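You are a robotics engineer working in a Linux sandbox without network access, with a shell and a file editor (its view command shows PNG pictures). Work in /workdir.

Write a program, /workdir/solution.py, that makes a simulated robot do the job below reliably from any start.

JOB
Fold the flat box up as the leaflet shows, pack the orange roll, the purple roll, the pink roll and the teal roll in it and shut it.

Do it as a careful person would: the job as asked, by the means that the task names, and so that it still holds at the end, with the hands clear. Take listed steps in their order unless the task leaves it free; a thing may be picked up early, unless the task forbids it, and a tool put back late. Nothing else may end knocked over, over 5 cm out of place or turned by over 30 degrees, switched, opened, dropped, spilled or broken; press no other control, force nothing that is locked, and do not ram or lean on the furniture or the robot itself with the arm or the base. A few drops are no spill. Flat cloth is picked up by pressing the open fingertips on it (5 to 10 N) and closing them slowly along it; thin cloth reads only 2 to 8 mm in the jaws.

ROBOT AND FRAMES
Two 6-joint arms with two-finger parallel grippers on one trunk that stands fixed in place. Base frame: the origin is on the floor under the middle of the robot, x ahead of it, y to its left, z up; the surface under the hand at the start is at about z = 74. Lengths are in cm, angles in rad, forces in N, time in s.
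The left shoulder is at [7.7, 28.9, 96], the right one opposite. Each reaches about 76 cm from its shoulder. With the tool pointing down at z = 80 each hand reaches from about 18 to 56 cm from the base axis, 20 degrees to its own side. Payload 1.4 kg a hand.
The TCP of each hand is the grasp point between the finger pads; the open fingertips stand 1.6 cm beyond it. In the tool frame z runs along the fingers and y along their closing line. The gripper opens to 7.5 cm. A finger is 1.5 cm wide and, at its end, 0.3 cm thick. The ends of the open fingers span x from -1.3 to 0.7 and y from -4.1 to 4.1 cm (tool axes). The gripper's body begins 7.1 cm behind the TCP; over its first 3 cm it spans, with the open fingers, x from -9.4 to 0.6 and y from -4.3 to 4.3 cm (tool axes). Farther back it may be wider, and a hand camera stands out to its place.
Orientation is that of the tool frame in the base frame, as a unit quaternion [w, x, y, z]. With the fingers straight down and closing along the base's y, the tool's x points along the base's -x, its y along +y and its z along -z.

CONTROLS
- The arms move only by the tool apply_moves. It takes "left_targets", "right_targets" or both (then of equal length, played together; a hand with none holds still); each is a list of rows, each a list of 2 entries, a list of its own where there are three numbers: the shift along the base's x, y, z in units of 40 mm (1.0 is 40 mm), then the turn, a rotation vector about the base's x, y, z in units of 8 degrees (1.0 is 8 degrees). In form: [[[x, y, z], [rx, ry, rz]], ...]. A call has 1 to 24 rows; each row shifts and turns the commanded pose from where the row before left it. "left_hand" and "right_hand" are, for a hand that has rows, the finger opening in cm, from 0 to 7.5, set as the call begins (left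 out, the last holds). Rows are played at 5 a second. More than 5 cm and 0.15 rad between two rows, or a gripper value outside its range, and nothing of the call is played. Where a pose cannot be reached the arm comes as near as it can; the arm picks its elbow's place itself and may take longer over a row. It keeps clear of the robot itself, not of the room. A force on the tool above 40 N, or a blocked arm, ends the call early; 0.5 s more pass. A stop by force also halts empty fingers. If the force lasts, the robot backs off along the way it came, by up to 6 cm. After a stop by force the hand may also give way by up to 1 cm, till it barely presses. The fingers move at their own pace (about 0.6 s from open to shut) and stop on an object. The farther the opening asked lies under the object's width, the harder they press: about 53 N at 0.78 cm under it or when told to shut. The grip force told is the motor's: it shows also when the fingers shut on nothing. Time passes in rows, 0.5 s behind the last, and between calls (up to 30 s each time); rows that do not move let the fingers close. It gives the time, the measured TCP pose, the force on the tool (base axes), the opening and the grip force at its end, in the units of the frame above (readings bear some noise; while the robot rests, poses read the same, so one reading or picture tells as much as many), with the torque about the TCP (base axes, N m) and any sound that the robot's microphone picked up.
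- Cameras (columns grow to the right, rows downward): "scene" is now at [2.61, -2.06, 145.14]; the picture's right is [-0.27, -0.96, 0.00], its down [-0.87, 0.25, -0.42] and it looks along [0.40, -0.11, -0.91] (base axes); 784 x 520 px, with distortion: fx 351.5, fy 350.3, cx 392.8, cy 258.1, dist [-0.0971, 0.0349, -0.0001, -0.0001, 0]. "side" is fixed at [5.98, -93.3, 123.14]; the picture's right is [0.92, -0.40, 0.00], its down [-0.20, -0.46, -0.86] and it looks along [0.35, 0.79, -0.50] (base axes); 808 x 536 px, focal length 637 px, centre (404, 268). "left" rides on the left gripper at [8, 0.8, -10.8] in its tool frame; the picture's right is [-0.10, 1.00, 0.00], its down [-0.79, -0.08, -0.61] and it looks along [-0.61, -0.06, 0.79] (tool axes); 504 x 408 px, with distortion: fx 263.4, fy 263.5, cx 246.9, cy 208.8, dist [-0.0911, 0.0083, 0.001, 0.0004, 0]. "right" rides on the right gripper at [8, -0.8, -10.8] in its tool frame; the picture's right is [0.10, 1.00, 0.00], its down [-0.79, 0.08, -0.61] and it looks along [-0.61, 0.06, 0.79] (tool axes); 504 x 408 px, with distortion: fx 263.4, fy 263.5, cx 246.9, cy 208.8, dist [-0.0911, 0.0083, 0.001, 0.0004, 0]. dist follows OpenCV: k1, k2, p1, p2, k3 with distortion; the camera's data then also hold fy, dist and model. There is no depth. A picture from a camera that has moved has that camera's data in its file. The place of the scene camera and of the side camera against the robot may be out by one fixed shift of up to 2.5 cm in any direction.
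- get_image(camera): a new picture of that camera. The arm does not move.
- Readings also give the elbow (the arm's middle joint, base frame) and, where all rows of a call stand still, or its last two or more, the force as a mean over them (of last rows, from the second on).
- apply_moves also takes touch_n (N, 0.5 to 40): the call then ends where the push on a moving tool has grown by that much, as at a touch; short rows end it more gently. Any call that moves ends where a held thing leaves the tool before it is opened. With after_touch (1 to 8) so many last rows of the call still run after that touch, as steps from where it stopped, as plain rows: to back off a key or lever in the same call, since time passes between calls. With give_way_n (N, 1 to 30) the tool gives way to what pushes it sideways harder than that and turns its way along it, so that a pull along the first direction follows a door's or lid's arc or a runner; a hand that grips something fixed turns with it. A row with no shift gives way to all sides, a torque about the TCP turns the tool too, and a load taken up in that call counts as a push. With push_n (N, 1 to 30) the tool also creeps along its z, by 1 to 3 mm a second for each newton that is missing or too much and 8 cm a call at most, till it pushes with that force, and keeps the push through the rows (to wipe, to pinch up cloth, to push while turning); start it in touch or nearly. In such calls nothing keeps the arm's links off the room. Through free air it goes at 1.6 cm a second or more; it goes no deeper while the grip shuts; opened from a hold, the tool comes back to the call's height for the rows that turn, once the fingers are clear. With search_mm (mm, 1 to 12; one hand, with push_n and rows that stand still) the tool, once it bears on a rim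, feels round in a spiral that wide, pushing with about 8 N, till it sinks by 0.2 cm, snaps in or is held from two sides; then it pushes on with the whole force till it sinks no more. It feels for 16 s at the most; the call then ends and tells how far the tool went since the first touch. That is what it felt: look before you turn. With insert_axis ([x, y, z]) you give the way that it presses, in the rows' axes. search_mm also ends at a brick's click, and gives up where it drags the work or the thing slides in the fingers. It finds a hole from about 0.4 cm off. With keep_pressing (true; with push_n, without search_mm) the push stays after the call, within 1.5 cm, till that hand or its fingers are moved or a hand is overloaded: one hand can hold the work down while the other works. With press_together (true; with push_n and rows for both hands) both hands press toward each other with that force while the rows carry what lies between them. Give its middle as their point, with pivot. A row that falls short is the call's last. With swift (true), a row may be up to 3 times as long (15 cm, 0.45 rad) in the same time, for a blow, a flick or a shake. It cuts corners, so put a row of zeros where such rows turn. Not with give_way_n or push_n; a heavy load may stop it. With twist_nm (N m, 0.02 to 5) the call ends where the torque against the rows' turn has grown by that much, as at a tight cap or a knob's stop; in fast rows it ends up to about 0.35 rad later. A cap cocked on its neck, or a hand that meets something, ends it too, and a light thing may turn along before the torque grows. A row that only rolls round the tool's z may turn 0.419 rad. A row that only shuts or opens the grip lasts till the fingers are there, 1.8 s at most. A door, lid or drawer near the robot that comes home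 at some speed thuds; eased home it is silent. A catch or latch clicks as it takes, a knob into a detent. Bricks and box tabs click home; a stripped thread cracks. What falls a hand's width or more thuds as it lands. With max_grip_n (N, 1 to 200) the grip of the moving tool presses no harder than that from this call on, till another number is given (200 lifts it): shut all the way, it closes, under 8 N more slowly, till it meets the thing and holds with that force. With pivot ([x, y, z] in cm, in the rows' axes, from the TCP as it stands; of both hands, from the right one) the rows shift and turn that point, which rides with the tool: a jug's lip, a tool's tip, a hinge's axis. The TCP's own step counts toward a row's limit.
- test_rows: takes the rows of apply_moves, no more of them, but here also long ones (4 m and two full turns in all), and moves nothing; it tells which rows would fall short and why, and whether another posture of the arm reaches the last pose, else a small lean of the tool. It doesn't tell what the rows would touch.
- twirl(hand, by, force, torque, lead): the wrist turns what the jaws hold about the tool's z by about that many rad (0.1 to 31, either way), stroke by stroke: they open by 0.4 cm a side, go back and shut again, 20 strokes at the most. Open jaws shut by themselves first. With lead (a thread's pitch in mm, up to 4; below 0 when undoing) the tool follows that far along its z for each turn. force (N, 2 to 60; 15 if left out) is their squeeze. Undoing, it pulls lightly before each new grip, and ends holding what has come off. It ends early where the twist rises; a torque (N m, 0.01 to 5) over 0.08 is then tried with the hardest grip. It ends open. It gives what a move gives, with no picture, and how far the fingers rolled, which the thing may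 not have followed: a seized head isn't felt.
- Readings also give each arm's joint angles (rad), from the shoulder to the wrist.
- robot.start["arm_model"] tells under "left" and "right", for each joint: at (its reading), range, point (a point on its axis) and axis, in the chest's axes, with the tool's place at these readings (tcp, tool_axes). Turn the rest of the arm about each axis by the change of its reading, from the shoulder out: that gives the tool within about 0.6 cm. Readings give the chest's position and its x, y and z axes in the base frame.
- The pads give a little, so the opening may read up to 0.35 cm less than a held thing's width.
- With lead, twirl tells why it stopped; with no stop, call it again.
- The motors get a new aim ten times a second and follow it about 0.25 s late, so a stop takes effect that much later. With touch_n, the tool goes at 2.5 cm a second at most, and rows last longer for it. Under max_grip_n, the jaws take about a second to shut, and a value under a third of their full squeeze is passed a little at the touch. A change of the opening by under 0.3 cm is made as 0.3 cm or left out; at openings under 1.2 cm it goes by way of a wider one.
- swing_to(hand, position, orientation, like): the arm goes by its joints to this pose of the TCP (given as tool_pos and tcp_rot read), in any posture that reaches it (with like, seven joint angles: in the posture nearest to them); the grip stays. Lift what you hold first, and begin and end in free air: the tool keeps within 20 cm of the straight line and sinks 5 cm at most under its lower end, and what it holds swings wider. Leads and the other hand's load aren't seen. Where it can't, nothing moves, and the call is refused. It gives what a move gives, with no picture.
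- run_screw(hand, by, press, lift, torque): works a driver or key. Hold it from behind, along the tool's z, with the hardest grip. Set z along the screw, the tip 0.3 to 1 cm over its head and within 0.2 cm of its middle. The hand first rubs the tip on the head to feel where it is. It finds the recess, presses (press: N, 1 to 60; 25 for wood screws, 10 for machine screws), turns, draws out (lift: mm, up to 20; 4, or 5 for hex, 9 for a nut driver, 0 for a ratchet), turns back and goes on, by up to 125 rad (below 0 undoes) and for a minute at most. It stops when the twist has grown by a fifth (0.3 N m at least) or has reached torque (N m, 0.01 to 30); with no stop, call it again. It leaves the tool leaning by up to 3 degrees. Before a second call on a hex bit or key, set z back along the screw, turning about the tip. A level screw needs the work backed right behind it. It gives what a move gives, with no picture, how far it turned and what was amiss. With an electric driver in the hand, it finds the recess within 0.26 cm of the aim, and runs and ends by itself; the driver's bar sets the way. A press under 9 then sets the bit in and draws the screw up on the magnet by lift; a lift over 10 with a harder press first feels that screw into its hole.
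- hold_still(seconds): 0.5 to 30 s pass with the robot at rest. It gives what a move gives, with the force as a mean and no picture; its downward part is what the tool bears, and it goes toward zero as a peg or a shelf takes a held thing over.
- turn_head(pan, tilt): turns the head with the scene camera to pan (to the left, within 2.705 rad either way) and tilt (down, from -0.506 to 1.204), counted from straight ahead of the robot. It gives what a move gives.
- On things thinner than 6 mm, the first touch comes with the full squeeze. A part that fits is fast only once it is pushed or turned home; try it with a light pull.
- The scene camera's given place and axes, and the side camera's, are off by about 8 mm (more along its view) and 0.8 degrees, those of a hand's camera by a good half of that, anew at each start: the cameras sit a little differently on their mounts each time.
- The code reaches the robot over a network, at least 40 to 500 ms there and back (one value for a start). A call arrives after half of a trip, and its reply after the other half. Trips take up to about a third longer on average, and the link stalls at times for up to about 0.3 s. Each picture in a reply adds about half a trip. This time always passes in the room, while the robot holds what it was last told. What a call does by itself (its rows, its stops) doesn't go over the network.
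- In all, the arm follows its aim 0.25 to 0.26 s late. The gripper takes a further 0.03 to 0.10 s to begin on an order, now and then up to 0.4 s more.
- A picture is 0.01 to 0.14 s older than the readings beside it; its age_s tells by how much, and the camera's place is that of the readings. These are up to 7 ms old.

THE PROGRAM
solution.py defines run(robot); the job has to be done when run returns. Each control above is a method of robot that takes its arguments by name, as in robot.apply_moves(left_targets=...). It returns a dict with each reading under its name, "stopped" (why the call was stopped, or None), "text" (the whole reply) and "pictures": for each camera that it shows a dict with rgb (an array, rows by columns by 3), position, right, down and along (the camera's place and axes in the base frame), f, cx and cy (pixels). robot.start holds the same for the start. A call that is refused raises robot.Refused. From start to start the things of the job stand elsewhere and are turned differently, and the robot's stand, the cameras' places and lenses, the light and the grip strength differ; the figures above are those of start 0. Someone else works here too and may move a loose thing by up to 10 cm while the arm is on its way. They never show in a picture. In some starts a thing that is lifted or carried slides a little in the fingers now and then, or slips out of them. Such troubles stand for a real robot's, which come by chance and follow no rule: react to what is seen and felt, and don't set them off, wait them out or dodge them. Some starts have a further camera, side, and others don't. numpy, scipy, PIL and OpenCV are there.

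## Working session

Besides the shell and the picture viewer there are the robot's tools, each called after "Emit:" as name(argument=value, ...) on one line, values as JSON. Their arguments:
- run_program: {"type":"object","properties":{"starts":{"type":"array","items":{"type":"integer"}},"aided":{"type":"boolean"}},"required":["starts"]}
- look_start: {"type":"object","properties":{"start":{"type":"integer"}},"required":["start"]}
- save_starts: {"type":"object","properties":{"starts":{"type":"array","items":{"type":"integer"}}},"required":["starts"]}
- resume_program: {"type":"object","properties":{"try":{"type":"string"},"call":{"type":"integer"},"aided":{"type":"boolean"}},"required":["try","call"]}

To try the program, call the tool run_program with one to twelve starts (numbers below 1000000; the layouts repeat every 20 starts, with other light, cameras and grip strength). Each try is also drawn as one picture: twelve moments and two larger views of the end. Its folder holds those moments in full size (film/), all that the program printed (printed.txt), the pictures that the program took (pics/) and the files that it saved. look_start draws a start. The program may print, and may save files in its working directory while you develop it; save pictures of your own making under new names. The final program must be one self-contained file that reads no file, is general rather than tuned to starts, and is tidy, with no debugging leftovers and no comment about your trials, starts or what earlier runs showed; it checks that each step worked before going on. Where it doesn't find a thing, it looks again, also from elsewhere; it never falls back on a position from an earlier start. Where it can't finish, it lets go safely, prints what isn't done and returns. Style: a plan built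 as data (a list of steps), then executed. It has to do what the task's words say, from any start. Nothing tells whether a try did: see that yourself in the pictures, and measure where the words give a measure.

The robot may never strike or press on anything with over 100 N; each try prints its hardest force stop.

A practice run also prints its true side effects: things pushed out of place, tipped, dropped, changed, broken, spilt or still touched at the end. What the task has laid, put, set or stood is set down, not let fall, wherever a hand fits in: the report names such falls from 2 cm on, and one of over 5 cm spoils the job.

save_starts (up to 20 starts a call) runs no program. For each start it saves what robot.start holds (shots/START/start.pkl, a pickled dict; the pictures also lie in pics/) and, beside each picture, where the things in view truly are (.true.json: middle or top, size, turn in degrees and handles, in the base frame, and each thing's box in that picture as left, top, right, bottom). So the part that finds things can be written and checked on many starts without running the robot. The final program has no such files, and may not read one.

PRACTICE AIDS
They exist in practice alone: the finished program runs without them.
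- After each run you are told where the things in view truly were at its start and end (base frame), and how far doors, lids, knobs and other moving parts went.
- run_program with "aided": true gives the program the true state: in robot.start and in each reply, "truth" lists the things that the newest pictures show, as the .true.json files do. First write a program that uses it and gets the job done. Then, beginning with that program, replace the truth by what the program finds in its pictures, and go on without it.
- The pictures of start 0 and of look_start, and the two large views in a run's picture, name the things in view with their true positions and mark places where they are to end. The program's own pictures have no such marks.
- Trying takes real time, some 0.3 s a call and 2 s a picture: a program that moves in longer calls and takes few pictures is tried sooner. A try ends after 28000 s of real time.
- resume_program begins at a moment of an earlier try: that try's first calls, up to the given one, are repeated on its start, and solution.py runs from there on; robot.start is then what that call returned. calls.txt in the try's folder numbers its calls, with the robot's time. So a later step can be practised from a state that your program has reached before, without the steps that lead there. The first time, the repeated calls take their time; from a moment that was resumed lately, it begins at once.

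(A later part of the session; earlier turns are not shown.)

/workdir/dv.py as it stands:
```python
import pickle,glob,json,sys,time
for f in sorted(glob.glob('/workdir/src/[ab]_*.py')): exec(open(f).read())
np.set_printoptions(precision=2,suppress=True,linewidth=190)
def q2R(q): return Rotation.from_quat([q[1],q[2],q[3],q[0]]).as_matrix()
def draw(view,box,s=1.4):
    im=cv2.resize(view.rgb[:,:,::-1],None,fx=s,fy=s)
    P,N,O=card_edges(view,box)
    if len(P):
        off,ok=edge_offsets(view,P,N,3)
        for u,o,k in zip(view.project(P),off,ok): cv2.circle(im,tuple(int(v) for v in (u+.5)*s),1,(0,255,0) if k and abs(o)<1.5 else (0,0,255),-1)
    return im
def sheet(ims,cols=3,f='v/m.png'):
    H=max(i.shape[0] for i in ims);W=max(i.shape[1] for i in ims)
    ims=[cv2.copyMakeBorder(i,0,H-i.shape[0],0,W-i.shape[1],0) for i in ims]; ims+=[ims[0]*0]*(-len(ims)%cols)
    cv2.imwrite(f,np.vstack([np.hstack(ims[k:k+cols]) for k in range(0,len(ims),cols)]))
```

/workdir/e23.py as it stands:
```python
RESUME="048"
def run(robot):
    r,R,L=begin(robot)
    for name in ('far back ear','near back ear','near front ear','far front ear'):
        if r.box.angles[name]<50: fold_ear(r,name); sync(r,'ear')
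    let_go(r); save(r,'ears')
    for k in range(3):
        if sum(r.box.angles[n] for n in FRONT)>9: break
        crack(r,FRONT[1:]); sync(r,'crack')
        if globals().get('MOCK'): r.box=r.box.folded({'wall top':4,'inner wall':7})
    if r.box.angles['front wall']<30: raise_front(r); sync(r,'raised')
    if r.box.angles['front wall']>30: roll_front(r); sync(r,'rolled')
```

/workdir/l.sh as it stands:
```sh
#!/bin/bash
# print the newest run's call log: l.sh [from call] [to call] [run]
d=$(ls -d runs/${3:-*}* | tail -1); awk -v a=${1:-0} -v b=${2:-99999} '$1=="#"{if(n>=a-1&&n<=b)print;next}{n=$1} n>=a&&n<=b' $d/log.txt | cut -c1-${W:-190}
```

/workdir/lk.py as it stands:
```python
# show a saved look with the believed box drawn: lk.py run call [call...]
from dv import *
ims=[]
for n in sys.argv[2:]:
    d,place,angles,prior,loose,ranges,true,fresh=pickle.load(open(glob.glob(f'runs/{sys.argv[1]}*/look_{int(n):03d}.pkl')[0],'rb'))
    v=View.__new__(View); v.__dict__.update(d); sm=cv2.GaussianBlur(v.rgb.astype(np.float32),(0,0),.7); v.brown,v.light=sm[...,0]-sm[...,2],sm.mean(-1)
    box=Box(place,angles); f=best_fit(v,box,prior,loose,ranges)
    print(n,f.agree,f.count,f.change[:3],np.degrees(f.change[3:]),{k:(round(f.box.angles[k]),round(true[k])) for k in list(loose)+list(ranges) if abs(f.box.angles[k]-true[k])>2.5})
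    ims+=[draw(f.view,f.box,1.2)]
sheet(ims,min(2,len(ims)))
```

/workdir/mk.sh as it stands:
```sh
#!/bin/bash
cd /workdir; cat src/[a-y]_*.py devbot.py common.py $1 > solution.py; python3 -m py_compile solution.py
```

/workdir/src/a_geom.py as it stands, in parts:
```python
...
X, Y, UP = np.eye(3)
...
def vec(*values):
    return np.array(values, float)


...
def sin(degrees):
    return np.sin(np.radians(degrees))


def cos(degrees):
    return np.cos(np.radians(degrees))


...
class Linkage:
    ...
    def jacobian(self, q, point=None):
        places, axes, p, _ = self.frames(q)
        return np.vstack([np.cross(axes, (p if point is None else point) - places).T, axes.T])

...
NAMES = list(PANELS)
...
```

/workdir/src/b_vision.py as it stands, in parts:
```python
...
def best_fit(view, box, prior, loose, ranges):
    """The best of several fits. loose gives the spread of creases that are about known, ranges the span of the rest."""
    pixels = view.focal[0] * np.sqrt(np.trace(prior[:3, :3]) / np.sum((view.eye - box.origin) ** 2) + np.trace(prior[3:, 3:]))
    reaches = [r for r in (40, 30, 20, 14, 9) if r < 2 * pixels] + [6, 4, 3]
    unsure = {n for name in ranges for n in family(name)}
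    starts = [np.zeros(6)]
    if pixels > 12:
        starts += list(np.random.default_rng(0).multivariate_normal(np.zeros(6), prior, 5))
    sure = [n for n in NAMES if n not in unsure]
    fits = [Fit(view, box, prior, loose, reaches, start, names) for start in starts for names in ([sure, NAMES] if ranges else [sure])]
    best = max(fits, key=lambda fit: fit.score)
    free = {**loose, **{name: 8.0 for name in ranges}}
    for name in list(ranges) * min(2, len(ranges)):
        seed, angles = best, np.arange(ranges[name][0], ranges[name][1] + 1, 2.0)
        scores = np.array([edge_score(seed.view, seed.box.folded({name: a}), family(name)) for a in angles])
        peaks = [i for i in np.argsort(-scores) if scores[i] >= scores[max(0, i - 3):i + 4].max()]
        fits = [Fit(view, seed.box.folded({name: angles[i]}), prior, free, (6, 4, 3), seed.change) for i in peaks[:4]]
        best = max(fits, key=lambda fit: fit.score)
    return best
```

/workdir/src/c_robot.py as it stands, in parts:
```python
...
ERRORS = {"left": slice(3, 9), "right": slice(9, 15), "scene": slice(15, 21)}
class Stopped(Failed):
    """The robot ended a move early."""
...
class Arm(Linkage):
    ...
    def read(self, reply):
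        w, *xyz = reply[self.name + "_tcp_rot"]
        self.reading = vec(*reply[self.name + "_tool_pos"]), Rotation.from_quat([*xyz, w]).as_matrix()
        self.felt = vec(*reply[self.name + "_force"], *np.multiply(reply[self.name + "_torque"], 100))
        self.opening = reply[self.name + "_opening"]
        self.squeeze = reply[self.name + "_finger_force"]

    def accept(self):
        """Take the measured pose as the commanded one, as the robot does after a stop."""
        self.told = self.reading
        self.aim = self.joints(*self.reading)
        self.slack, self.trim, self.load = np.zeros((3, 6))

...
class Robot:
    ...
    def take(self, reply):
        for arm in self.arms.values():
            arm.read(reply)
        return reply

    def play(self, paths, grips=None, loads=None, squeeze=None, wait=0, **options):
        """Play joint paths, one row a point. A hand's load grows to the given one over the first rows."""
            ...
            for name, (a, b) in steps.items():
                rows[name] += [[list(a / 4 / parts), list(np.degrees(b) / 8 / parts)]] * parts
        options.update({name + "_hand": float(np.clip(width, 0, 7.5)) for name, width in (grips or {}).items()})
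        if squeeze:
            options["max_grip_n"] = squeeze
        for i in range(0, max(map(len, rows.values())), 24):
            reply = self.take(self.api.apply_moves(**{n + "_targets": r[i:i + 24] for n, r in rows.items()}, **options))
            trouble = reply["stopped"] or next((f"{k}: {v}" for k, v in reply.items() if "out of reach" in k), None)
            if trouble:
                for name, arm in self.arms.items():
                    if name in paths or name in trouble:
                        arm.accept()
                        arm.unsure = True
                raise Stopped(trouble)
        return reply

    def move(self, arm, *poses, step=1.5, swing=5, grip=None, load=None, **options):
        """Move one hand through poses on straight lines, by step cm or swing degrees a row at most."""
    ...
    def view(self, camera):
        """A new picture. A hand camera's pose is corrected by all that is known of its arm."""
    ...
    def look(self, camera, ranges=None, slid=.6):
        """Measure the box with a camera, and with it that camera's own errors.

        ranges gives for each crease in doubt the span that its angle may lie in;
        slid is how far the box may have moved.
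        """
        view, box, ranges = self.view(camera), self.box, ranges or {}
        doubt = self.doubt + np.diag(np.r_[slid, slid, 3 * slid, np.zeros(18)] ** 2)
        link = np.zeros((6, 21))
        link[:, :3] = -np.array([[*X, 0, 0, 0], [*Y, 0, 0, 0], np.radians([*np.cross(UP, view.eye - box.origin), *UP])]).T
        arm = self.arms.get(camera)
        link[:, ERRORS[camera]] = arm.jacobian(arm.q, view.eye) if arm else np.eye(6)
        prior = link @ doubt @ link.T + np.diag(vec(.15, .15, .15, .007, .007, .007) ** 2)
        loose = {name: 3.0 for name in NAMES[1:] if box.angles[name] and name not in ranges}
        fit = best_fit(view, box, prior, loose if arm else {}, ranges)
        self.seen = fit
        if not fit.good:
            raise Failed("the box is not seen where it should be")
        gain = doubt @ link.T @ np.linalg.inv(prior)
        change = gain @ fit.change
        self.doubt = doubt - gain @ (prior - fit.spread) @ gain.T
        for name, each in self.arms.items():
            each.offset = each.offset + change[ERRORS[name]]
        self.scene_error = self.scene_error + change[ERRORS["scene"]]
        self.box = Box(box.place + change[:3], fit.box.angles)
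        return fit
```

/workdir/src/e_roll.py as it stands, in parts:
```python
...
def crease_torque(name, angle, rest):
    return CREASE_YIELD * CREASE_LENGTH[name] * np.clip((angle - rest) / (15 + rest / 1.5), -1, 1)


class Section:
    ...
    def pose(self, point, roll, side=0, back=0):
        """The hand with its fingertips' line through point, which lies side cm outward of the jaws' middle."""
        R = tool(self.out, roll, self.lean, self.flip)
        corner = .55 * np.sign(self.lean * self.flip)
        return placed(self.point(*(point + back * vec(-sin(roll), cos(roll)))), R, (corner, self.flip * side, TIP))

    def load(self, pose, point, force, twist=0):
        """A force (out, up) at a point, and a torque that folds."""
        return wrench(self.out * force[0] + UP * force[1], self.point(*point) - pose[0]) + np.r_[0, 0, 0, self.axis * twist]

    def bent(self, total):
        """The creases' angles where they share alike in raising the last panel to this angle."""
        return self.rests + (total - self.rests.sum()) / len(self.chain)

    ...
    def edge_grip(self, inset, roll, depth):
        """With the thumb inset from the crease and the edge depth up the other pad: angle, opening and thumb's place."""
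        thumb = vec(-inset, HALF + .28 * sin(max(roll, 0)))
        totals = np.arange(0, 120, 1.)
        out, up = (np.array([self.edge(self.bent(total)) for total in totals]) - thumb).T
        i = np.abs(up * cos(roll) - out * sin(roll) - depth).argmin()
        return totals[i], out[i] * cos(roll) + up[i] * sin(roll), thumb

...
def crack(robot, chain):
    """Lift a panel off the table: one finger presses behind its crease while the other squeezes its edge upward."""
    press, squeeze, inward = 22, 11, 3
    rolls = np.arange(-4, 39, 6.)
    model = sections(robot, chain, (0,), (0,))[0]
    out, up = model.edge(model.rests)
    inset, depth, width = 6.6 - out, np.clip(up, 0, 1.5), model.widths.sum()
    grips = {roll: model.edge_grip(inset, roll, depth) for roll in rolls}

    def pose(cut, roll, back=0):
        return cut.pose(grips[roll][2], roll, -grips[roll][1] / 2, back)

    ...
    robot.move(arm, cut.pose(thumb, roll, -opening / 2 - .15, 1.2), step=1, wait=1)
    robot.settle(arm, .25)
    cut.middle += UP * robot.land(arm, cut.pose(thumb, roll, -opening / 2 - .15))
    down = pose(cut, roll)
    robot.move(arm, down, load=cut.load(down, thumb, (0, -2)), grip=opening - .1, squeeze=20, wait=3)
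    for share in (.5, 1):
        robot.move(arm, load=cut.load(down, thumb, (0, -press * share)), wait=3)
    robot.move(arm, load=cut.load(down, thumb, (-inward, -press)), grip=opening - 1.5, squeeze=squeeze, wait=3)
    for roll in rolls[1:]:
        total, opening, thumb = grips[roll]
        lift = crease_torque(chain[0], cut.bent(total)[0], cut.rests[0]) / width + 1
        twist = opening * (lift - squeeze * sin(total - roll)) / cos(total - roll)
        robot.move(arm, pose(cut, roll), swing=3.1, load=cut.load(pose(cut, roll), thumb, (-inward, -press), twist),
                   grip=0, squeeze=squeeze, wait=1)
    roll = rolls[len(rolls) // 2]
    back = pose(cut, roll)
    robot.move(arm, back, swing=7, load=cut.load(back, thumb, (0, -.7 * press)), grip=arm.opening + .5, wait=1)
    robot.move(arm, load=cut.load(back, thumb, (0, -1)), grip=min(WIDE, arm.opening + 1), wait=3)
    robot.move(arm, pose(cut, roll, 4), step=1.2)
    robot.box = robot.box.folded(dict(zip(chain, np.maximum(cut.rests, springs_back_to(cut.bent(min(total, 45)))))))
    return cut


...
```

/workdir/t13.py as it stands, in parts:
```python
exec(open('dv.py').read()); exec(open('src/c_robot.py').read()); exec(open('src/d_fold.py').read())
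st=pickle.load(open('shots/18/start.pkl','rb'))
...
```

Emit:
resume_program(try="048_start18", call=227, aided=true)

```text
start 18: the program crashed; ended at 505 s after 50 calls; force stops 0; side effects: none; picture: runs/050_start18/film.png
truly, at the start (base frame, cm): flat box middle [39.5, -10.4, 74.1], turned 173.0 degrees; orange roll middle [35.6, 22.7, 75.5], turned -141.0 degrees; flat box inside top [39.4, -10.5, 74.3], turned 173.0 degrees; purple roll middle [35.4, 14.1, 75.5], turned -106.0 degrees; pink roll middle [44.2, 22.6, 75.5], turned -71.0 degrees; teal roll middle [44.0, 14.0, 75.5], turned -36.0 degrees; flat box right side middle [29.4, -9.2, 74.1], turned to 0.0 degrees (shut 90.0, open 0.0); flat box right front ear middle [30.7, 1.5, 74.1], turned to 0.0 degrees (shut 90.0, open 0.0); label roll tray middle [39.8, 18.4, 74.6], turned -91.0 degrees; flat box right back ear middle [28.2, -19.7, 74.1], turned to 0.0 degrees (shut 90.0, open 0.0); flat box front wall middle [40.7, 0.2, 74.1], turned to -0.0 degrees (shut 90.0, open 0.0); flat box wall top middle [40.9, 2.5, 74.1], turned to 0.0 degrees (shut 90.0, open 0.0); flat box back wall middle [38.2, -20.9, 74.1], turned to -0.0 degrees (shut 90.0, open 0.0); flat box inner wall middle [41.2, 4.7, 74.1], turned to 0.0 degrees (shut 90.0, open 0.0); flat box right lid wing middle [27.9, -30.2, 74.1], turned to 0.0 degrees (shut 90.0, open 0.0); flat box left side middle [49.5, -11.5, 74.1], turned to 0.0 degrees (shut 90.0, open 0.0)
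truly, at the end (base frame, cm): flat box middle [34.1, -18.1, 74.2], turned 170.0 degrees; orange roll middle [35.6, 22.7, 75.5], turned -141.0 degrees; flat box inside top [34.1, -18.3, 74.3], turned 170.0 degrees; purple roll middle [35.4, 14.1, 75.5], turned -106.0 degrees; pink roll middle [44.2, 22.6, 75.5], turned -71.0 degrees; teal roll middle [44.0, 14.0, 75.5], turned -36.0 degrees; flat box inner wall middle [36.7, -3.2, 74.5], turned to -1.2 degrees (shut 90.0, open 0.0); flat box wall top middle [36.3, -5.4, 74.2], turned to 9.2 degrees (shut 90.0, open 0.0); flat box front wall middle [35.9, -7.6, 74.2], turned to -1.1 degrees (shut 90.0, open 0.0); flat box right front ear middle [29.4, -8.4, 76.7], turned to 79.3 degrees (shut 90.0, open 0.0); flat box left front ear middle [41.8, -10.6, 76.7], turned to 80.1 degrees (shut 90.0, open 0.0); flat box right side middle [25.6, -16.6, 76.1], turned to 76.0 degrees (shut 90.0, open 0.0); flat box left side middle [42.6, -19.6, 76.1], turned to 75.8 degrees (shut 90.0, open 0.0); label roll tray middle [39.8, 18.4, 74.6], turned -91.0 degrees; flat box right back ear middle [26.2, -25.7, 76.6], turned to 78.2 degrees (shut 90.0, open 0.0); flat box left back ear middle [39.0, -27.9, 76.6], turned to 77.6 degrees (shut 90.0, open 0.0)
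truly, parts that move: flat box right side turns from 90 (shut) to 0 (open) degrees: 0 at the start, 0 to 76.1 on the way, 76 at the end; flat box right front ear turns from 90 (shut) to 0 (open) degrees: 0 at the start, 0 to 79.7 on the way, 79.3 at the end; flat box right back ear turns from 90 (shut) to 0 (open) degrees: 0 at the start, 0 to 78.7 on the way, 78.2 at the end; flat box front wall turns from 90 (shut) to 0 (open) degrees: -0 at the start, -1.2 to -0 on the way, -1.1 at the end; flat box wall top turns from 90 (shut) to 0 (open) degrees: 0 at the start, 0 to 31.8 on the way, 9.2 at the end; flat box back wall turns from 90 (shut) to 0 (open) degrees: -0 at the start, -0 to -0 on the way, -0 at the end; flat box inner wall turns from 90 (shut) to 0 (open) degrees: 0 at the start, -1.2 to 14.4 on the way, -1.2 at the end; flat box right lid wing turns from 90 (shut) to 0 (open) degrees: 0 at the start, 0 to 0 on the way, 0 at the end
== ears: call 227
crack ['wall top', 'inner wall'] right -1.5 0 1 38.0
KEY 231 taken 
crack fs76/75 ns76/75 ffe80/80 nfe80/80 fbe78/78 nbe78/79 wt6/6 iw-1/6 slid [-1.  -1.7 -1.4]
== crack: call 251
crack ['wall top', 'inner wall'] right -1.5 0 1 38.0
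crack fs76/75 ns76/75 ffe80/80 nfe79/80 fbe78/78 nbe78/78 wt9/8 iw-1/4 slid [-1.1 -3.  -2.6]
== crack: call 275
crack ['wall top', 'inner wall'] right -1.5 0 1 38.0
Traceback (most recent call last):
  File "solution.py", line 1356, in run
    crack(r,FRONT[1:]); sync(r,'crack')
    ~~~~~^^^^^^^^^^^^^
  File "solution.py", line 932, in crack
    robot.look(arm.name)
    ~~~~~~~~~~^^^^^^^^^^
  File "solution.py", line 773, in look
    raise Failed("the box is not seen where it should be")
<run_path>.Failed: the box is not seen where it should be
```

```bash
cd /workdir && ./l.sh 236 277 | grep -v land| cut -c1-120; python3 lk.py 050 231 253 277 2>&1 | tail -4
```

```text
238 crack:938 R4 e0.3,0.5,0.0 r1,-1,0 F4,4,0 T3,0,-3 o6.4g1 | 
239 crack:940 R4 e0.3,0.6,0.2 r1,-1,0 F3,1,10 T30,2,-10 o6.4g0 | 
240 crack:940 R4 e0.2,0.7,0.4 r2,0,0 F0,0,21 T15,-6,-5 o6.4g0 | fw-0
241 crack:941 R4 e0.5,0.7,0.4 r3,-1,0 F1,3,21 T-23,2,-12 o6.2g13 | 
242 crack:946 R3 e0.4,0.6,0.3 r1,-2,0 F1,5,22 T-68,-8,0 o6.1g11 | wt4 iw4
243 crack:946 R3 e0.5,0.7,0.2 r1,-2,0 F1,6,21 T-65,-8,-7 o6.1g8 | wt9 iw8
244 crack:946 R3 e0.4,0.7,0.0 r2,-1,0 F0,5,19 T-49,-11,-14 o5.6g10 | wt13 iw13
245 crack:946 R3 e0.4,0.8,-0.1 r2,-2,0 F0,6,15 T-21,-2,-6 o5.1g9 | wt18
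246 crack:946 R3 e0.4,0.4,-0.5 r1,-2,0 F0,6,15 T-2,-4,-15 o3.9g0 | wt6 iw-1 B34.6,-16.1,-9.0
247 crack:946 R3 e0.5,-0.6,-1.3 r-2,-3,-1 F2,6,15 T2,-5,-10 o1.1g0 | 
248 crack:946 R3 e0.5,-1.0,-1.8 r-4,-3,-1 F2,6,15 T11,-3,-9 o0.0g23 |  B34.5,-16.2,-10.0
249 crack:950 R4 e-0.1,-1.6,-1.3 r-3,1,0 F-1,-4,15 T7,-10,2 o0.6g0 |  B34.5,-16.3,-9.0
250 crack:951 R4 e-0.2,-0.8,-1.1 r-2,1,0 F0,-2,0 T1,-6,5 o1.6g0 | 
251 crack:952 R4 e0.2,0.1,-0.3 r0,0,0 F2,1,-2 T0,-4,-6 o1.6g0 | 
# crack fs76/75 ns76/75 ffe80/80 nfe80/80 fbe78/78 nbe78/79 wt6/6 iw-1/6 slid [-1.  -1.7 -1.4]
# crack ['wall top', 'inner wall'] right -1.5 0 1 38.0
252 travel:719 R17 e-0.1,0.0,-0.3 r0,0,0 F2,1,1 T-3,6,1 o7.4g0 | 
254 crack:934 R7 e-0.1,-0.1,-0.2 r0,0,0 F0,1,2 T1,2,-5 o7.4g0 | 
262 crack:938 R4 e0.3,0.6,0.0 r1,-1,0 F3,5,2 T7,1,-2 o6.5g1 | 
263 crack:940 R4 e0.2,0.6,0.1 r1,-1,0 F2,2,9 T23,2,-3 o6.4g0 | 
264 crack:940 R4 e0.3,0.9,0.5 r3,-1,0 F2,1,22 T-30,2,7 o6.4g0 | 
265 crack:941 R4 e0.5,0.7,0.5 r2,-1,0 F1,4,21 T-19,1,3 o5.8g13 |  B34.5,-16.0,-9.0
266 crack:946 R3 e0.4,0.5,0.2 r1,-1,0 F2,4,22 T-62,-10,-3 o5.8g11 | wt10 iw3
267 crack:946 R3 e0.5,0.7,0.2 r1,-2,0 F1,5,21 T-57,-17,-3 o5.7g8 | wt15 iw6
268 crack:946 R3 e0.5,0.8,0.1 r1,-2,0 F2,6,20 T-48,-8,-8 o5.4g10 | wt19 iw10
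269 crack:946 R3 e0.3,0.9,-0.2 r2,-2,0 F0,6,16 T-22,-6,-9 o4.8g9 | wt23 iw13 B34.4,-16.3,-9.0
270 crack:946 R3 e0.5,1.0,-0.2 r2,-2,0 F1,8,16 T-13,-2,-10 o4.5g8 | wt27
271 crack:946 R3 e0.6,0.7,-0.2 r0,-3,0 F1,8,18 T-18,0,-11 o4.2g9 | wt29 B34.3,-17.3,-10.0
272 crack:946 R3 e0.5,0.2,-0.3 r-1,-2,-1 F1,6,19 T-22,-8,-9 o3.8g8 | wt32 iw14 B34.1,-18.0,-10.0
273 crack:950 R4 e0.2,-0.2,-0.5 r0,0,0 F0,-2,16 T-19,-8,8 o4.3g0 | fw-1 wt8 iw-1
274 crack:951 R4 e0.0,0.1,-0.5 r0,1,0 F-1,-2,3 T-4,-3,5 o5.3g0 | 
275 crack:952 R4 e0.2,0.3,0.0 r1,-1,0 F3,3,-1 T3,-5,-6 o5.3g0 | 
# crack fs76/75 ns76/75 ffe80/80 nfe79/80 fbe78/78 nbe78/78 wt9/8 iw-1/4 slid [-1.1 -3.  -2.6]
# crack ['wall top', 'inner wall'] right -1.5 0 1 38.0
276 travel:719 R16 e-0.2,-0.1,-0.2 r0,0,0 F1,0,1 T0,7,8 o7.4g0 | 
231 107 133 [-0.34 -0.67 -0.12] [-0.    0.34 -1.64] {}
253 121 139 [ 0.22  0.69 -0.09] [ 0.18  0.19 -0.1 ] {}
277 62 142 [ 0.    0.46 -0.11] [0.17 0.23 0.36] {}
```

View /workdir/v/m.png

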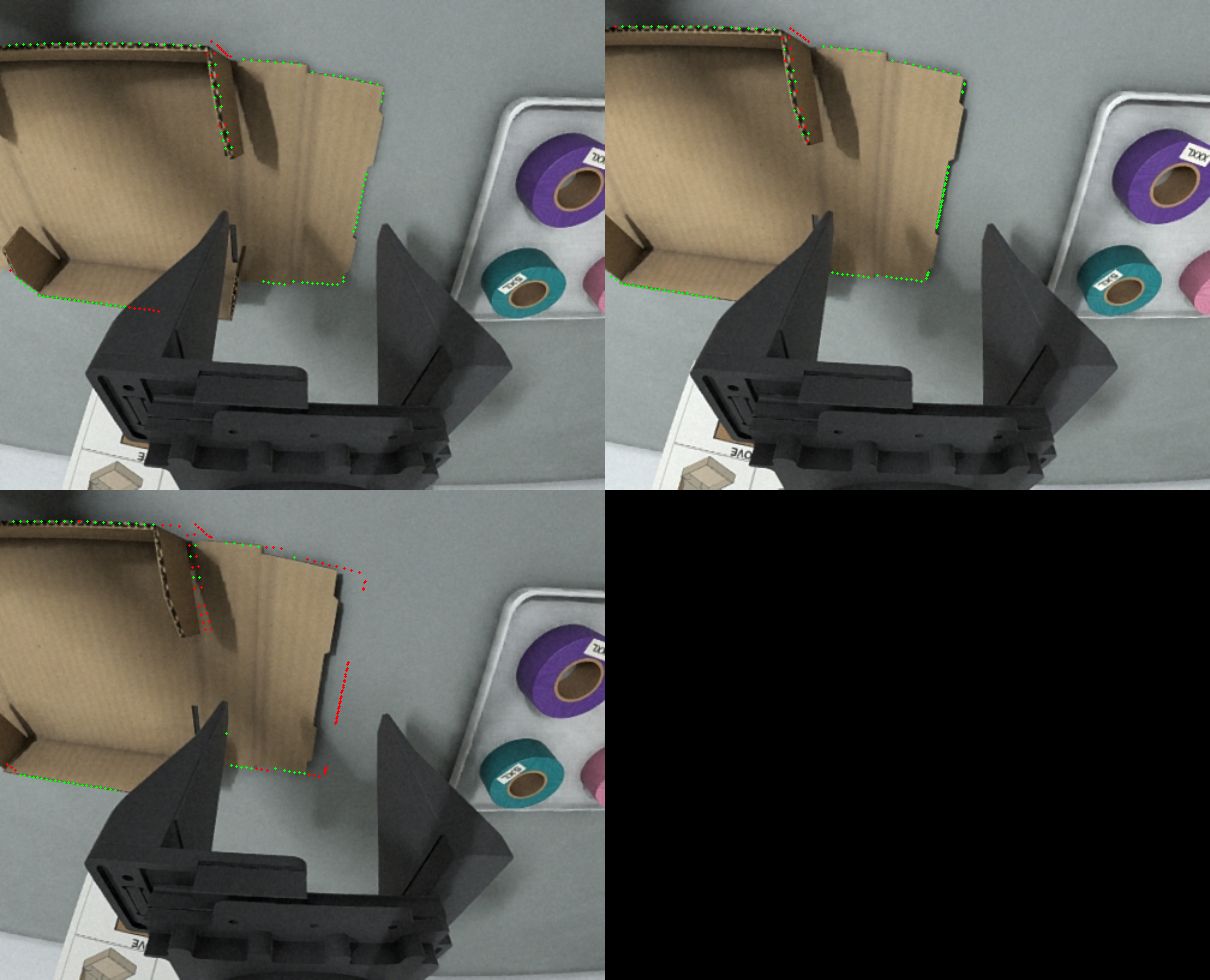

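```bash
cd /workdir && python3 - <<'EOF'
s=open('src/c_robot.py').read()
old=s[s.index("        doubt = self.doubt + np.diag(np.r_[slid"):s.index("        self.seen = fit")]
new='''        link = np.zeros((6, 21))
        link[:, :3] = -np.array([[*X, 0, 0, 0], [*Y, 0, 0, 0], np.radians([*np.cross(UP, view.eye - box.origin), *UP])]).T
        arm = self.arms.get(camera)
        link[:, ERRORS[camera]] = arm.jacobian(arm.q, view.eye) if arm else np.eye(6)
        loose = {name: 3.0 for name in NAMES[1:] if box.angles[name] and name not in ranges}
        tries = []
        for far in (slid, 2.5 + slid):
            doubt = self.doubt + np.diag(np.r_[far, far, 3 * far, np.zeros(18)] ** 2)
            prior = link @ doubt @ link.T + np.diag(vec(.15, .15, .15, .007, .007, .007) ** 2)
            fit = best_fit(view, box, prior, loose if arm else {}, ranges)
            tries.append((fit.score - 8 * len(tries), fit, doubt, prior))
            if fit.agree > .8 * fit.count:
                break
        _, fit, doubt, prior = max(tries, key=lambda each: each[0])
'''
s=s.replace(old,new)
open('src/c_robot.py','w').write(s)
s=open('src/b_vision.py').read()
s=s.replace("multivariate_normal(np.zeros(6), prior, 5))","multivariate_normal(np.zeros(6), prior, 5 if pixels < 35 else 14))")
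open('src/b_vision.py','w').write(s)

s=open('src/e_roll.py').read()
old=s[s.index("    for roll in rolls[1:]:"):s.index("    back = pose(cut, roll)")]
new='''    reached = 0
    for roll in rolls[1:]:
        total, opening, thumb = grips[roll] = cut.edge_grip(inset, roll, depth)
        lift = crease_torque(chain[0], cut.bent(total)[0], cut.rests[0]) / width + 1
        twist = opening * (lift - squeeze * sin(total - roll)) / cos(total - roll)
        before = arm.opening
        robot.move(arm, pose(cut, roll), swing=3.1, load=cut.load(pose(cut, roll), thumb, (-inward, -press), twist),
                   grip=0, squeeze=squeeze, wait=1)
        inset -= (opening - arm.opening) / cos(roll)
        if arm.opening < before - 1 or inset < .2:
            break
        reached = total
    roll = max(rolls[1], roll - 14)
    _, _, thumb = grips[roll] = cut.edge_grip(max(inset, .2), roll, depth)
'''
s=s.replace(old,new).replace("cut.bent(min(total, 45))","cut.bent(min(reached, 45))").replace("press, squeeze, inward = 22, 11, 3","press, squeeze, inward = 24, 10, 2")
open('src/e_roll.py','w').write(s)
EOF
sed -i 's/for n in FRONT)>9: break/for n in FRONT)>7.5: break/' e23.py
./mk.sh e23.py && python3 mock.py 18 227 | grep -v '^\['; sed -n '/^def crack/,/^def take_edge/p' src/e_roll.py
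```

```text
== ears: call 227
crack ['wall top', 'inner wall'] right -1.5 0 1 38.0
== crack: call 245
raise left 0 0 1 0.7
brace right [-0.  -2.   0.3] [ 0.2  0.5 -0.9]
== raised: call 276
roll left 0 0 1
== rolled: call 292
def crack(robot, chain):
    """Lift a panel off the table: one finger presses behind its crease while the other squeezes its edge upward."""
    press, squeeze, inward = 24, 10, 2
    rolls = np.arange(-4, 39, 6.)
    model = sections(robot, chain, (0,), (0,))[0]
    out, up = model.edge(model.rests)
    inset, depth, width = 6.6 - out, np.clip(up, 0, 1.5), model.widths.sum()
    grips = {roll: model.edge_grip(inset, roll, depth) for roll in rolls}

    def pose(cut, roll, back=0):
        return cut.pose(grips[roll][2], roll, -grips[roll][1] / 2, back)

    def rate(cut):
        rooms = np.minimum.accumulate(cut.room([pose(cut, rolls[0], 7)] + [pose(cut, roll) for roll in rolls], WIDE, press))[1:]
        cut.rolls, room = rolls[rooms > 0], rooms[-3]
        return room if room < 0 else min(room, 1.5) + len(cut.rolls) / 2 - abs(cut.lean) / 45 - abs(cut.along) / 20

    cut = choose(sections(robot, chain), rate, f"lift the {chain[-1]}")
    arm, rolls, roll = cut.arm, cut.rolls, rolls[0]
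    _, opening, thumb = grips[roll]
    note("crack", chain, arm.name, cut.along, cut.lean, cut.flip, rolls[-1])
    robot.make_way(arm, [pose(cut, roll, 7), pose(cut, rolls[-1])])
    robot.travel(arm, pose(cut, roll, 7), WIDE)
    robot.look(arm.name)
    cut.aim()
    robot.move(arm, cut.pose(thumb, roll, -opening / 2 - .15, 1.2), step=1, wait=1)
    robot.settle(arm, .25)
    cut.middle += UP * robot.land(arm, cut.pose(thumb, roll, -opening / 2 - .15))
    down = pose(cut, roll)
    robot.move(arm, down, load=cut.load(down, thumb, (0, -2)), grip=opening - .1, squeeze=20, wait=3)
    for share in (.5, 1):
        robot.move(arm, load=cut.load(down, thumb, (0, -press * share)), wait=3)
    robot.move(arm, load=cut.load(down, thumb, (-inward, -press)), grip=opening - 1.5, squeeze=squeeze, wait=3)
    reached = 0
    for roll in rolls[1:]:
        total, opening, thumb = grips[roll] = cut.edge_grip(inset, roll, depth)
        lift = crease_torque(chain[0], cut.bent(total)[0], cut.rests[0]) / width + 1
        twist = opening * (lift - squeeze * sin(total - roll)) / cos(total - roll)
        before = arm.opening
        robot.move(arm, pose(cut, roll), swing=3.1, load=cut.load(pose(cut, roll), thumb, (-inward, -press), twist),
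                   grip=0, squeeze=squeeze, wait=1)
        inset -= (opening - arm.opening) / cos(roll)
        if arm.opening < before - 1 or inset < .2:
            break
        reached = total
    roll = max(rolls[1], roll - 14)
    _, _, thumb = grips[roll] = cut.edge_grip(max(inset, .2), roll, depth)
    back = pose(cut, roll)
    robot.move(arm, back, swing=7, load=cut.load(back, thumb, (0, -.7 * press)), grip=arm.opening + .5, wait=1)
    robot.move(arm, load=cut.load(back, thumb, (0, -1)), grip=min(WIDE, arm.opening + 1), wait=3)
    robot.move(arm, pose(cut, roll, 4), step=1.2)
    robot.box = robot.box.folded(dict(zip(chain, np.maximum(cut.rests, springs_back_to(cut.bent(min(reached, 45)))))))
    return cut


def take_edge(robot, cut, roll, depth, closed, press):
```

Emit:
resume_program(try="048_start18", call=227, aided=true)

```text
start 18: the program crashed; ended at 502 s after 49 calls; force stops 0; side effects: roll box is still touched; roll box inner is still touched; picture: runs/051_start18/film.png
truly, at the start (base frame, cm): flat box middle [39.5, -10.4, 74.1], turned 173.0 degrees; orange roll middle [35.6, 22.7, 75.5], turned -141.0 degrees; flat box inside top [39.4, -10.5, 74.3], turned 173.0 degrees; purple roll middle [35.4, 14.1, 75.5], turned -106.0 degrees; pink roll middle [44.2, 22.6, 75.5], turned -71.0 degrees; teal roll middle [44.0, 14.0, 75.5], turned -36.0 degrees; flat box right side middle [29.4, -9.2, 74.1], turned to 0.0 degrees (shut 90.0, open 0.0); flat box right front ear middle [30.7, 1.5, 74.1], turned to 0.0 degrees (shut 90.0, open 0.0); label roll tray middle [39.8, 18.4, 74.6], turned -91.0 degrees; flat box right back ear middle [28.2, -19.7, 74.1], turned to 0.0 degrees (shut 90.0, open 0.0);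 flat box front wall middle [40.7, 0.2, 74.1], turned to -0.0 degrees (shut 90.0, open 0.0); flat box wall top middle [40.9, 2.5, 74.1], turned to 0.0 degrees (shut 90.0, open 0.0); flat box back wall middle [38.2, -20.9, 74.1], turned to -0.0 degrees (shut 90.0, open 0.0); flat box inner wall middle [41.2, 4.7, 74.1], turned to 0.0 degrees (shut 90.0, open 0.0); flat box right lid wing middle [27.9, -30.2, 74.1], turned to 0.0 degrees (shut 90.0, open 0.0); flat box left side middle [49.5, -11.5, 74.1], turned to 0.0 degrees (shut 90.0, open 0.0)
truly, at the end (base frame, cm): flat box middle [34.8, -15.0, 74.1], turned 171.0 degrees; orange roll middle [35.6, 22.7, 75.5], turned -141.0 degrees; flat box inside top [34.7, -15.2, 74.3], turned 171.0 degrees; purple roll middle [35.4, 14.1, 75.5], turned -106.0 degrees; pink roll middle [44.2, 22.6, 75.5], turned -71.0 degrees; teal roll middle [44.0, 14.0, 75.5], turned -36.0 degrees; flat box inner wall middle [37.1, -0.3, 75.4], turned to 2.0 degrees (shut 90.0, open 0.0); flat box wall top middle [36.8, -2.3, 74.4], turned to 20.6 degrees (shut 90.0, open 0.0); flat box front wall middle [36.5, -4.5, 74.2], turned to 2.1 degrees (shut 90.0, open 0.0); flat box back wall middle [33.1, -25.5, 74.1], turned to 0.0 degrees (shut 90.0, open 0.0); flat box right back ear middle [27.0, -22.6, 76.6], turned to 78.7 degrees (shut 90.0, open 0.0); flat box right side middle [26.3, -13.6, 76.1], turned to 76.0 degrees (shut 90.0, open 0.0); flat box left back ear middle [39.8, -24.7, 76.6], turned to 78.0 degrees (shut 90.0, open 0.0); flat box left side middle [43.3, -16.4, 76.1], turned to 75.9 degrees (shut 90.0, open 0.0); flat box left front ear middle [42.4, -7.4, 76.6], turned to 80.4 degrees (shut 90.0, open 0.0); flat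 box right front ear middle [29.9, -5.4, 76.6], turned to 79.7 degrees (shut 90.0, open 0.0)
truly, parts that move: flat box right side turns from 90 (shut) to 0 (open) degrees: 0 at the start, 0 to 76.1 on the way, 76 at the end; flat box right front ear turns from 90 (shut) to 0 (open) degrees: 0 at the start, 0 to 79.7 on the way, 79.7 at the end; flat box right back ear turns from 90 (shut) to 0 (open) degrees: 0 at the start, 0 to 78.7 on the way, 78.7 at the end; flat box front wall turns from 90 (shut) to 0 (open) degrees: -0 at the start, -1 to 2.1 on the way, 2.1 at the end; flat box wall top turns from 90 (shut) to 0 (open) degrees: 0 at the start, 0 to 44.6 on the way, 20.6 at the end; flat box back wall turns from 90 (shut) to 0 (open) degrees: -0 at the start, -0 to -0 on the way, 0 at the end; flat box inner wall turns from 90 (shut) to 0 (open) degrees: 0 at the start, -1.1 to 14.4 on the way, 2 at the end; flat box right lid wing turns from 90 (shut) to 0 (open) degrees: 0 at the start, 0 to 0 on the way, 0 at the end
== ears: call 227
crack ['wall top', 'inner wall'] right -1.5 0 1 38.0
KEY 231 taken 
crack fs76/75 ns76/75 ffe80/80 nfe80/80 fbe78/78 nbe79/79 wt18/6 iw-1/6 slid [-0.8 -0.8 -1.5]
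== crack: call 252
raise left 0 0 1 1.4
brace right [-0.  -2.   0.3] [ 0.2  0.5 -0.9]
STOP 276 stopped in row 5 (left hand): the held thing left the tool; the commanded pose is now the measured one
Traceback (most recent call last):
  File "solution.py", line 1371, in run
    if r.box.angles['front wall']<30: raise_front(r); sync(r,'raised')
                                      ~~~~~~~~~~~^^^
  File "solution.py", line 1188, in raise_front
    take_edge(robot, cut, first, deep, RAISING[0], 0)
    ~~~~~~~~~^^^^^^^^^^^^^^^^^^^^^^^^^^^^^^^^^^^^^^^^
  File "solution.py", line 987, in take_edge
    robot.move(arm, pose, load=cut.bending(pose, angles, press), grip=opening * (opening > 1.2), squeeze=200, step=.6, wait=2)
    ~~~~~~~~~~^^^^^^^^^^^^^^^^^^^^^^^^^^^^^^^^^^^^^^^^^^^^^^^^^^^^^^^^^^^^^^^^^^^^^^^^^^^^^^^^^^^^^^^^^^^^^^^^^^^^^^^^^^^^^^^^
  File "solution.py", line 628, in move
    return self.play({arm.name: path}, None if grip is None else {arm.name: grip},
           ~~~~~~~~~^^^^^^^^^^^^^^^^^^^^^^^^^^^^^^^^^^^^^^^^^^^^^^^^^^^^^^^^^^^^^^
  File "solution.py", line 617, in play
    raise Stopped(trouble)
<run_path>.Stopped: stopped in row 5 (left hand): the held thing left the tool; the commanded pose is now the measured one
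```

```bash
cd /workdir && ./l.sh 238 277 | cut -c1-120
```

```text
238 land:651 R2 e0.0,0.0,0.5 r0,0,0 F1,0,6 T14,1,-6 o7.4g0 | 
239 crack:944 R4 e0.4,0.4,0.0 r1,-1,0 F3,4,0 T1,0,-1 o6.4g0 | 
240 crack:946 R4 e0.3,0.6,0.2 r2,-1,0 F2,2,12 T36,4,-3 o6.4g0 | 
241 crack:946 R4 e0.3,0.8,0.5 r2,0,0 F1,0,23 T1,-7,-6 o6.4g0 | fw-0
242 crack:947 R4 e0.4,0.5,0.4 r2,0,0 F0,2,22 T-54,0,7 o6.1g23 | 
243 crack:954 R3 e0.5,0.6,0.4 r1,-2,0 F2,4,24 T-77,-4,-8 o6.1g10 | wt4 iw4
244 crack:954 R3 e0.5,0.3,0.2 r1,-2,0 F1,4,22 T-77,-6,-12 o6.0g8 | wt9 iw8
245 crack:954 R3 e0.6,0.4,0.2 r1,-2,0 F2,4,22 T-64,-7,-6 o5.9g10 | wt13 iw13
246 crack:954 R3 e0.6,0.4,0.2 r0,-2,-1 F1,4,22 T-52,-10,-17 o5.8g11 | wt20 iw14
247 crack:954 R3 e0.4,0.4,0.1 r0,-2,-1 F0,5,21 T-35,-5,-15 o5.7g10 | wt28
248 crack:954 R3 e0.6,0.5,0.3 r0,-2,-1 F1,5,23 T-32,-4,-11 o5.5g7 | wt37
249 crack:954 R3 e0.5,0.5,0.2 r0,-2,-1 F0,6,21 T-9,8,-19 o5.3g8 | wt45
250 crack:963 R3 e0.3,0.5,0.1 r1,0,0 F0,-2,20 T-30,-15,6 o5.7g0 | wt18 iw-1
251 crack:964 R4 e0.0,0.7,-0.1 r1,1,0 F-1,-2,3 T-4,-3,4 o6.7g0 | 
252 crack:965 R4 e0.0,0.3,-0.1 r0,0,0 F1,2,-1 T3,-2,-6 o6.7g0 | 
# crack fs76/75 ns76/75 ffe80/80 nfe80/80 fbe78/78 nbe79/79 wt18/6 iw-1/6 slid [-0.8 -0.8 -1.5]
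# raise left 0 0 1 1.4
# brace right [-0.  -2.   0.3] [ 0.2  0.5 -0.9]
253 travel:719 R12 e-0.2,0.0,-0.3 r0,0,0 F2,1,-1 T-4,-2,-3 o2.1g0 | 
254 land:645 R10 e-0.1,-0.1,0.0 r0,1,-1 F0,0,2 T-6,5,-3 o0.0g45 | 
255 land:651 R2 e-0.1,0.0,0.0 r0,1,-1 F-1,0,1 T-5,2,-4 o0.0g45 | 
256 land:651 R2 e0.0,0.0,0.0 r0,1,-1 F1,0,3 T-11,3,-2 o0.0g45 | 
257 land:651 R2 e0.0,-0.1,-0.1 r0,1,-1 F-1,0,2 T-5,5,-1 o0.0g45 | 
258 land:651 R2 e-0.1,0.0,0.0 r0,1,-1 F0,0,2 T-8,4,-3 o0.0g45 | 
259 land:651 R2 e0.0,0.0,0.1 r0,0,-1 F1,0,3 T-10,5,-2 o0.0g46 | 
260 land:651 R2 e0.0,0.2,0.3 r1,0,0 F0,0,4 T-8,6,-4 o0.0g45 | 
261 land:651 R2 e0.0,0.3,0.5 r1,0,0 F0,-2,6 T-7,2,-3 o0.0g46 |  B34.8,-15.0,-9.0
262 land:651 R2 e0.0,0.4,0.7 r2,0,0 F-1,-1,7 T-3,1,-2 o0.0g46 | 
263 brace:1073 R4 e0.3,0.2,0.0 r1,0,0 F3,2,7 T12,-7,4 o0.0g46 | 
264 brace:1073 R4 e0.3,0.3,0.1 r1,-1,0 F3,1,10 T13,-11,6 o0.0g46 | 
265 travel:719 L20 e-0.2,0.0,0.1 r0,0,0 F-4,1,0 T6,-2,-1 o6.0g0 | 
267 take_edge:977 L5 e-0.1,0.1,0.2 r0,0,0 F1,1,1 T-1,3,-8 o3.3g0 | 
268 land:645 L5 e-0.1,0.1,0.2 r0,1,0 F-3,1,2 T-1,0,-2 o3.3g0 | 
269 land:651 L2 e0.3,-0.1,0.3 r0,0,0 F-3,1,1 T-2,2,-3 o3.3g0 | 
270 land:651 L2 e0.5,-0.2,0.4 r0,-1,0 F-1,1,2 T2,2,-3 o3.3g0 | 
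271 land:651 L2 e0.5,-0.2,0.4 r0,0,0 F-1,1,2 T-3,4,-3 o3.3g0 | 
272 land:651 L2 e0.5,-0.2,0.5 r-1,-1,1 F0,0,2 T-2,3,-3 o3.3g0 | 
273 land:651 L2 e0.3,-0.2,0.4 r0,-1,1 F0,0,2 T-2,5,-1 o3.3g0 | 
274 land:651 L2 e0.2,-0.1,0.5 r0,0,0 F0,1,5 T13,9,-2 o3.3g0 | 
275 land:651 L2 e0.2,-0.1,0.7 r0,0,0 F-1,2,6 T15,-1,-5 o3.3g0 | 
276 take_edge:987 L5 e0.1,0.1,-0.3 r0,0,1 F0,1,0 T-5,0,0 o1.3g0 | fw2 wt21 iw2
```

```bash
cd /workdir && python3 - <<'EOF'
s=open('src/c_robot.py').read()
old=s[s.index("            if trouble:"):s.index("        return reply\n\n    def move")]
new='''            if trouble and "left the tool" in trouble:
                rest = {}
                for name, path in paths.items():
                    self.arms[name].accept()
                    rest[name] = path[np.abs(np.array(path) - self.arms[name].q).sum(1).argmin():]
                return self.play(rest, grips, loads, squeeze, wait)
            if trouble:
                for name, arm in self.arms.items():
                    if name in paths or name in trouble:
                        arm.accept()
                        arm.unsure = True
                raise Stopped(trouble)
'''
s=s.replace(old,new)
open('src/c_robot.py','w').write(s)
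EOF
sed -i 's/RESUME="048"/RESUME="051"/' e23.py; ./mk.sh e23.py && python3 mock.py 18 252 | grep -v '^\['
```

```text
== ears: call 252
raise left 0 0 1 1.4
brace right [-0.  -2.   0.3] [ 0.2  0.5 -0.9]
== raised: call 283
roll left 0 0 1
== rolled: call 299
```

Emit:
resume_program(try="051_start18", call=252, aided=true)

```text
start 18: the program ran to its end; ended at 569 s after 67 calls; force stops 0; side effects: none; picture: runs/052_start18/film.png
truly, at the start (base frame, cm): flat box middle [39.5, -10.4, 74.1], turned 173.0 degrees; orange roll middle [35.6, 22.7, 75.5], turned -141.0 degrees; flat box inside top [39.4, -10.5, 74.3], turned 173.0 degrees; purple roll middle [35.4, 14.1, 75.5], turned -106.0 degrees; pink roll middle [44.2, 22.6, 75.5], turned -71.0 degrees; teal roll middle [44.0, 14.0, 75.5], turned -36.0 degrees; flat box right side middle [29.4, -9.2, 74.1], turned to 0.0 degrees (shut 90.0, open 0.0); flat box right front ear middle [30.7, 1.5, 74.1], turned to 0.0 degrees (shut 90.0, open 0.0); label roll tray middle [39.8, 18.4, 74.6], turned -91.0 degrees; flat box right back ear middle [28.2, -19.7, 74.1], turned to 0.0 degrees (shut 90.0, open 0.0); flat box front wall middle [40.7, 0.2, 74.1], turned to -0.0 degrees (shut 90.0, open 0.0); flat box wall top middle [40.9, 2.5, 74.1], turned to 0.0 degrees (shut 90.0, open 0.0); flat box back wall middle [38.2, -20.9, 74.1], turned to -0.0 degrees (shut 90.0, open 0.0); flat box inner wall middle [41.2, 4.7, 74.1], turned to 0.0 degrees (shut 90.0, open 0.0); flat box right lid wing middle [27.9, -30.2, 74.1], turned to 0.0 degrees (shut 90.0, open 0.0); flat box left side middle [49.5, -11.5, 74.1], turned to 0.0 degrees (shut 90.0, open 0.0)
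truly, at the end (base frame, cm): flat box middle [33.6, -20.9, 74.2], turned 171.0 degrees; orange roll middle [35.6, 22.7, 75.5], turned -141.0 degrees; flat box inside top [33.6, -21.1, 74.3], turned 171.0 degrees; purple roll middle [35.4, 14.1, 75.5], turned -106.0 degrees; teal roll middle [44.0, 14.0, 75.5], turned -36.0 degrees; flat box front wall middle [35.3, -10.4, 74.5], turned to 11.1 degrees (shut 90.0, open 0.0); flat box inner wall middle [35.9, -6.9, 76.9], turned to 21.3 degrees (shut 90.0, open 0.0); flat box right front ear middle [28.8, -11.2, 76.7], turned to 79.4 degrees (shut 90.0, open 0.0); flat box left front ear middle [41.3, -13.3, 76.7], turned to 80.2 degrees (shut 90.0, open 0.0); flat box right side middle [25.1, -19.5, 76.0], turned to 74.5 degrees (shut 90.0, open 0.0); flat box left side middle [42.2, -22.3, 76.0], turned to 74.6 degrees (shut 90.0, open 0.0); flat box wall top middle [35.7, -8.3, 75.1], turned to 22.8 degrees (shut 90.0, open 0.0); flat box right back ear middle [25.7, -28.5, 76.6], turned to 78.4 degrees (shut 90.0, open 0.0); flat box left back ear middle [38.7, -30.6, 76.6], turned to 77.7 degrees (shut 90.0, open 0.0); flat box back wall middle [31.9, -31.4, 74.2], turned to -0.0 degrees (shut 90.0, open 0.0); flat box lid middle [30.2, -41.3, 74.1], turned to 0.0 degrees (shut 90.0, open 0.0)
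truly, parts that move: flat box right side turns from 90 (shut) to 0 (open) degrees: 0 at the start, 0 to 76.1 on the way, 74.5 at the end; flat box right front ear turns from 90 (shut) to 0 (open) degrees: 0 at the start, 0 to 82.3 on the way, 79.4 at the end; flat box right back ear turns from 90 (shut) to 0 (open) degrees: 0 at the start, 0 to 78.7 on the way, 78.4 at the end; flat box front wall turns from 90 (shut) to 0 (open) degrees: -0 at the start, -1 to 68.9 on the way, 11.1 at the end; flat box wall top turns from 90 (shut) to 0 (open) degrees: 0 at the start, 0 to 44.7 on the way, 22.8 at the end; flat box back wall turns from 90 (shut) to 0 (open) degrees: -0 at the start, -0.1 to 1.5 on the way, -0 at the end; flat box inner wall turns from 90 (shut) to 0 (open) degrees: 0 at the start, -1.1 to 42.1 on the way, 21.3 at the end; flat box right lid wing turns from 90 (shut) to 0 (open) degrees: 0 at the start, 0 to 0 on the way, 0 at the end
== ears: call 252
raise left 0 0 1 1.4
brace right [-0.  -2.   0.3] [ 0.2  0.5 -0.9]
KEY 266 taken 
STOP 275 stopped in row 5 (left hand): the held thing left the tool; the commanded pose is now the measured one
raised fs75/76 ns74/75 ffe80/81 nfe80/79 fbe78/78 nbe78/79 fw34/46 wt20/18 iw4/10 slid [-0.7 -3.  -2.9]
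== raised: call 288
roll left 0 0 1
[70.  24.9 20. ]
[85.  24.9 22. ]
[85. 35. 30.]
[78. 45. 42.]
[76. 50. 58.]
[76. 52. 74.]
[78. 56. 86.]
[84. 66. 92.]
STOP 311 stopped in row 4 (left hand): the held thing left the tool; the commanded pose is now the measured one
[90. 90. 90.]
STOP 313 stopped in row 3 (left hand): the held thing left the tool; the commanded pose is now the measured one
rolled fs75/90 ns74/90 ffe80/90 nfe79/90 fbe78/78 nbe78/78 fw11/90 wt23/90 iw21/90 slid [-1.5 -7.  -1.9]
== rolled: call 319
```

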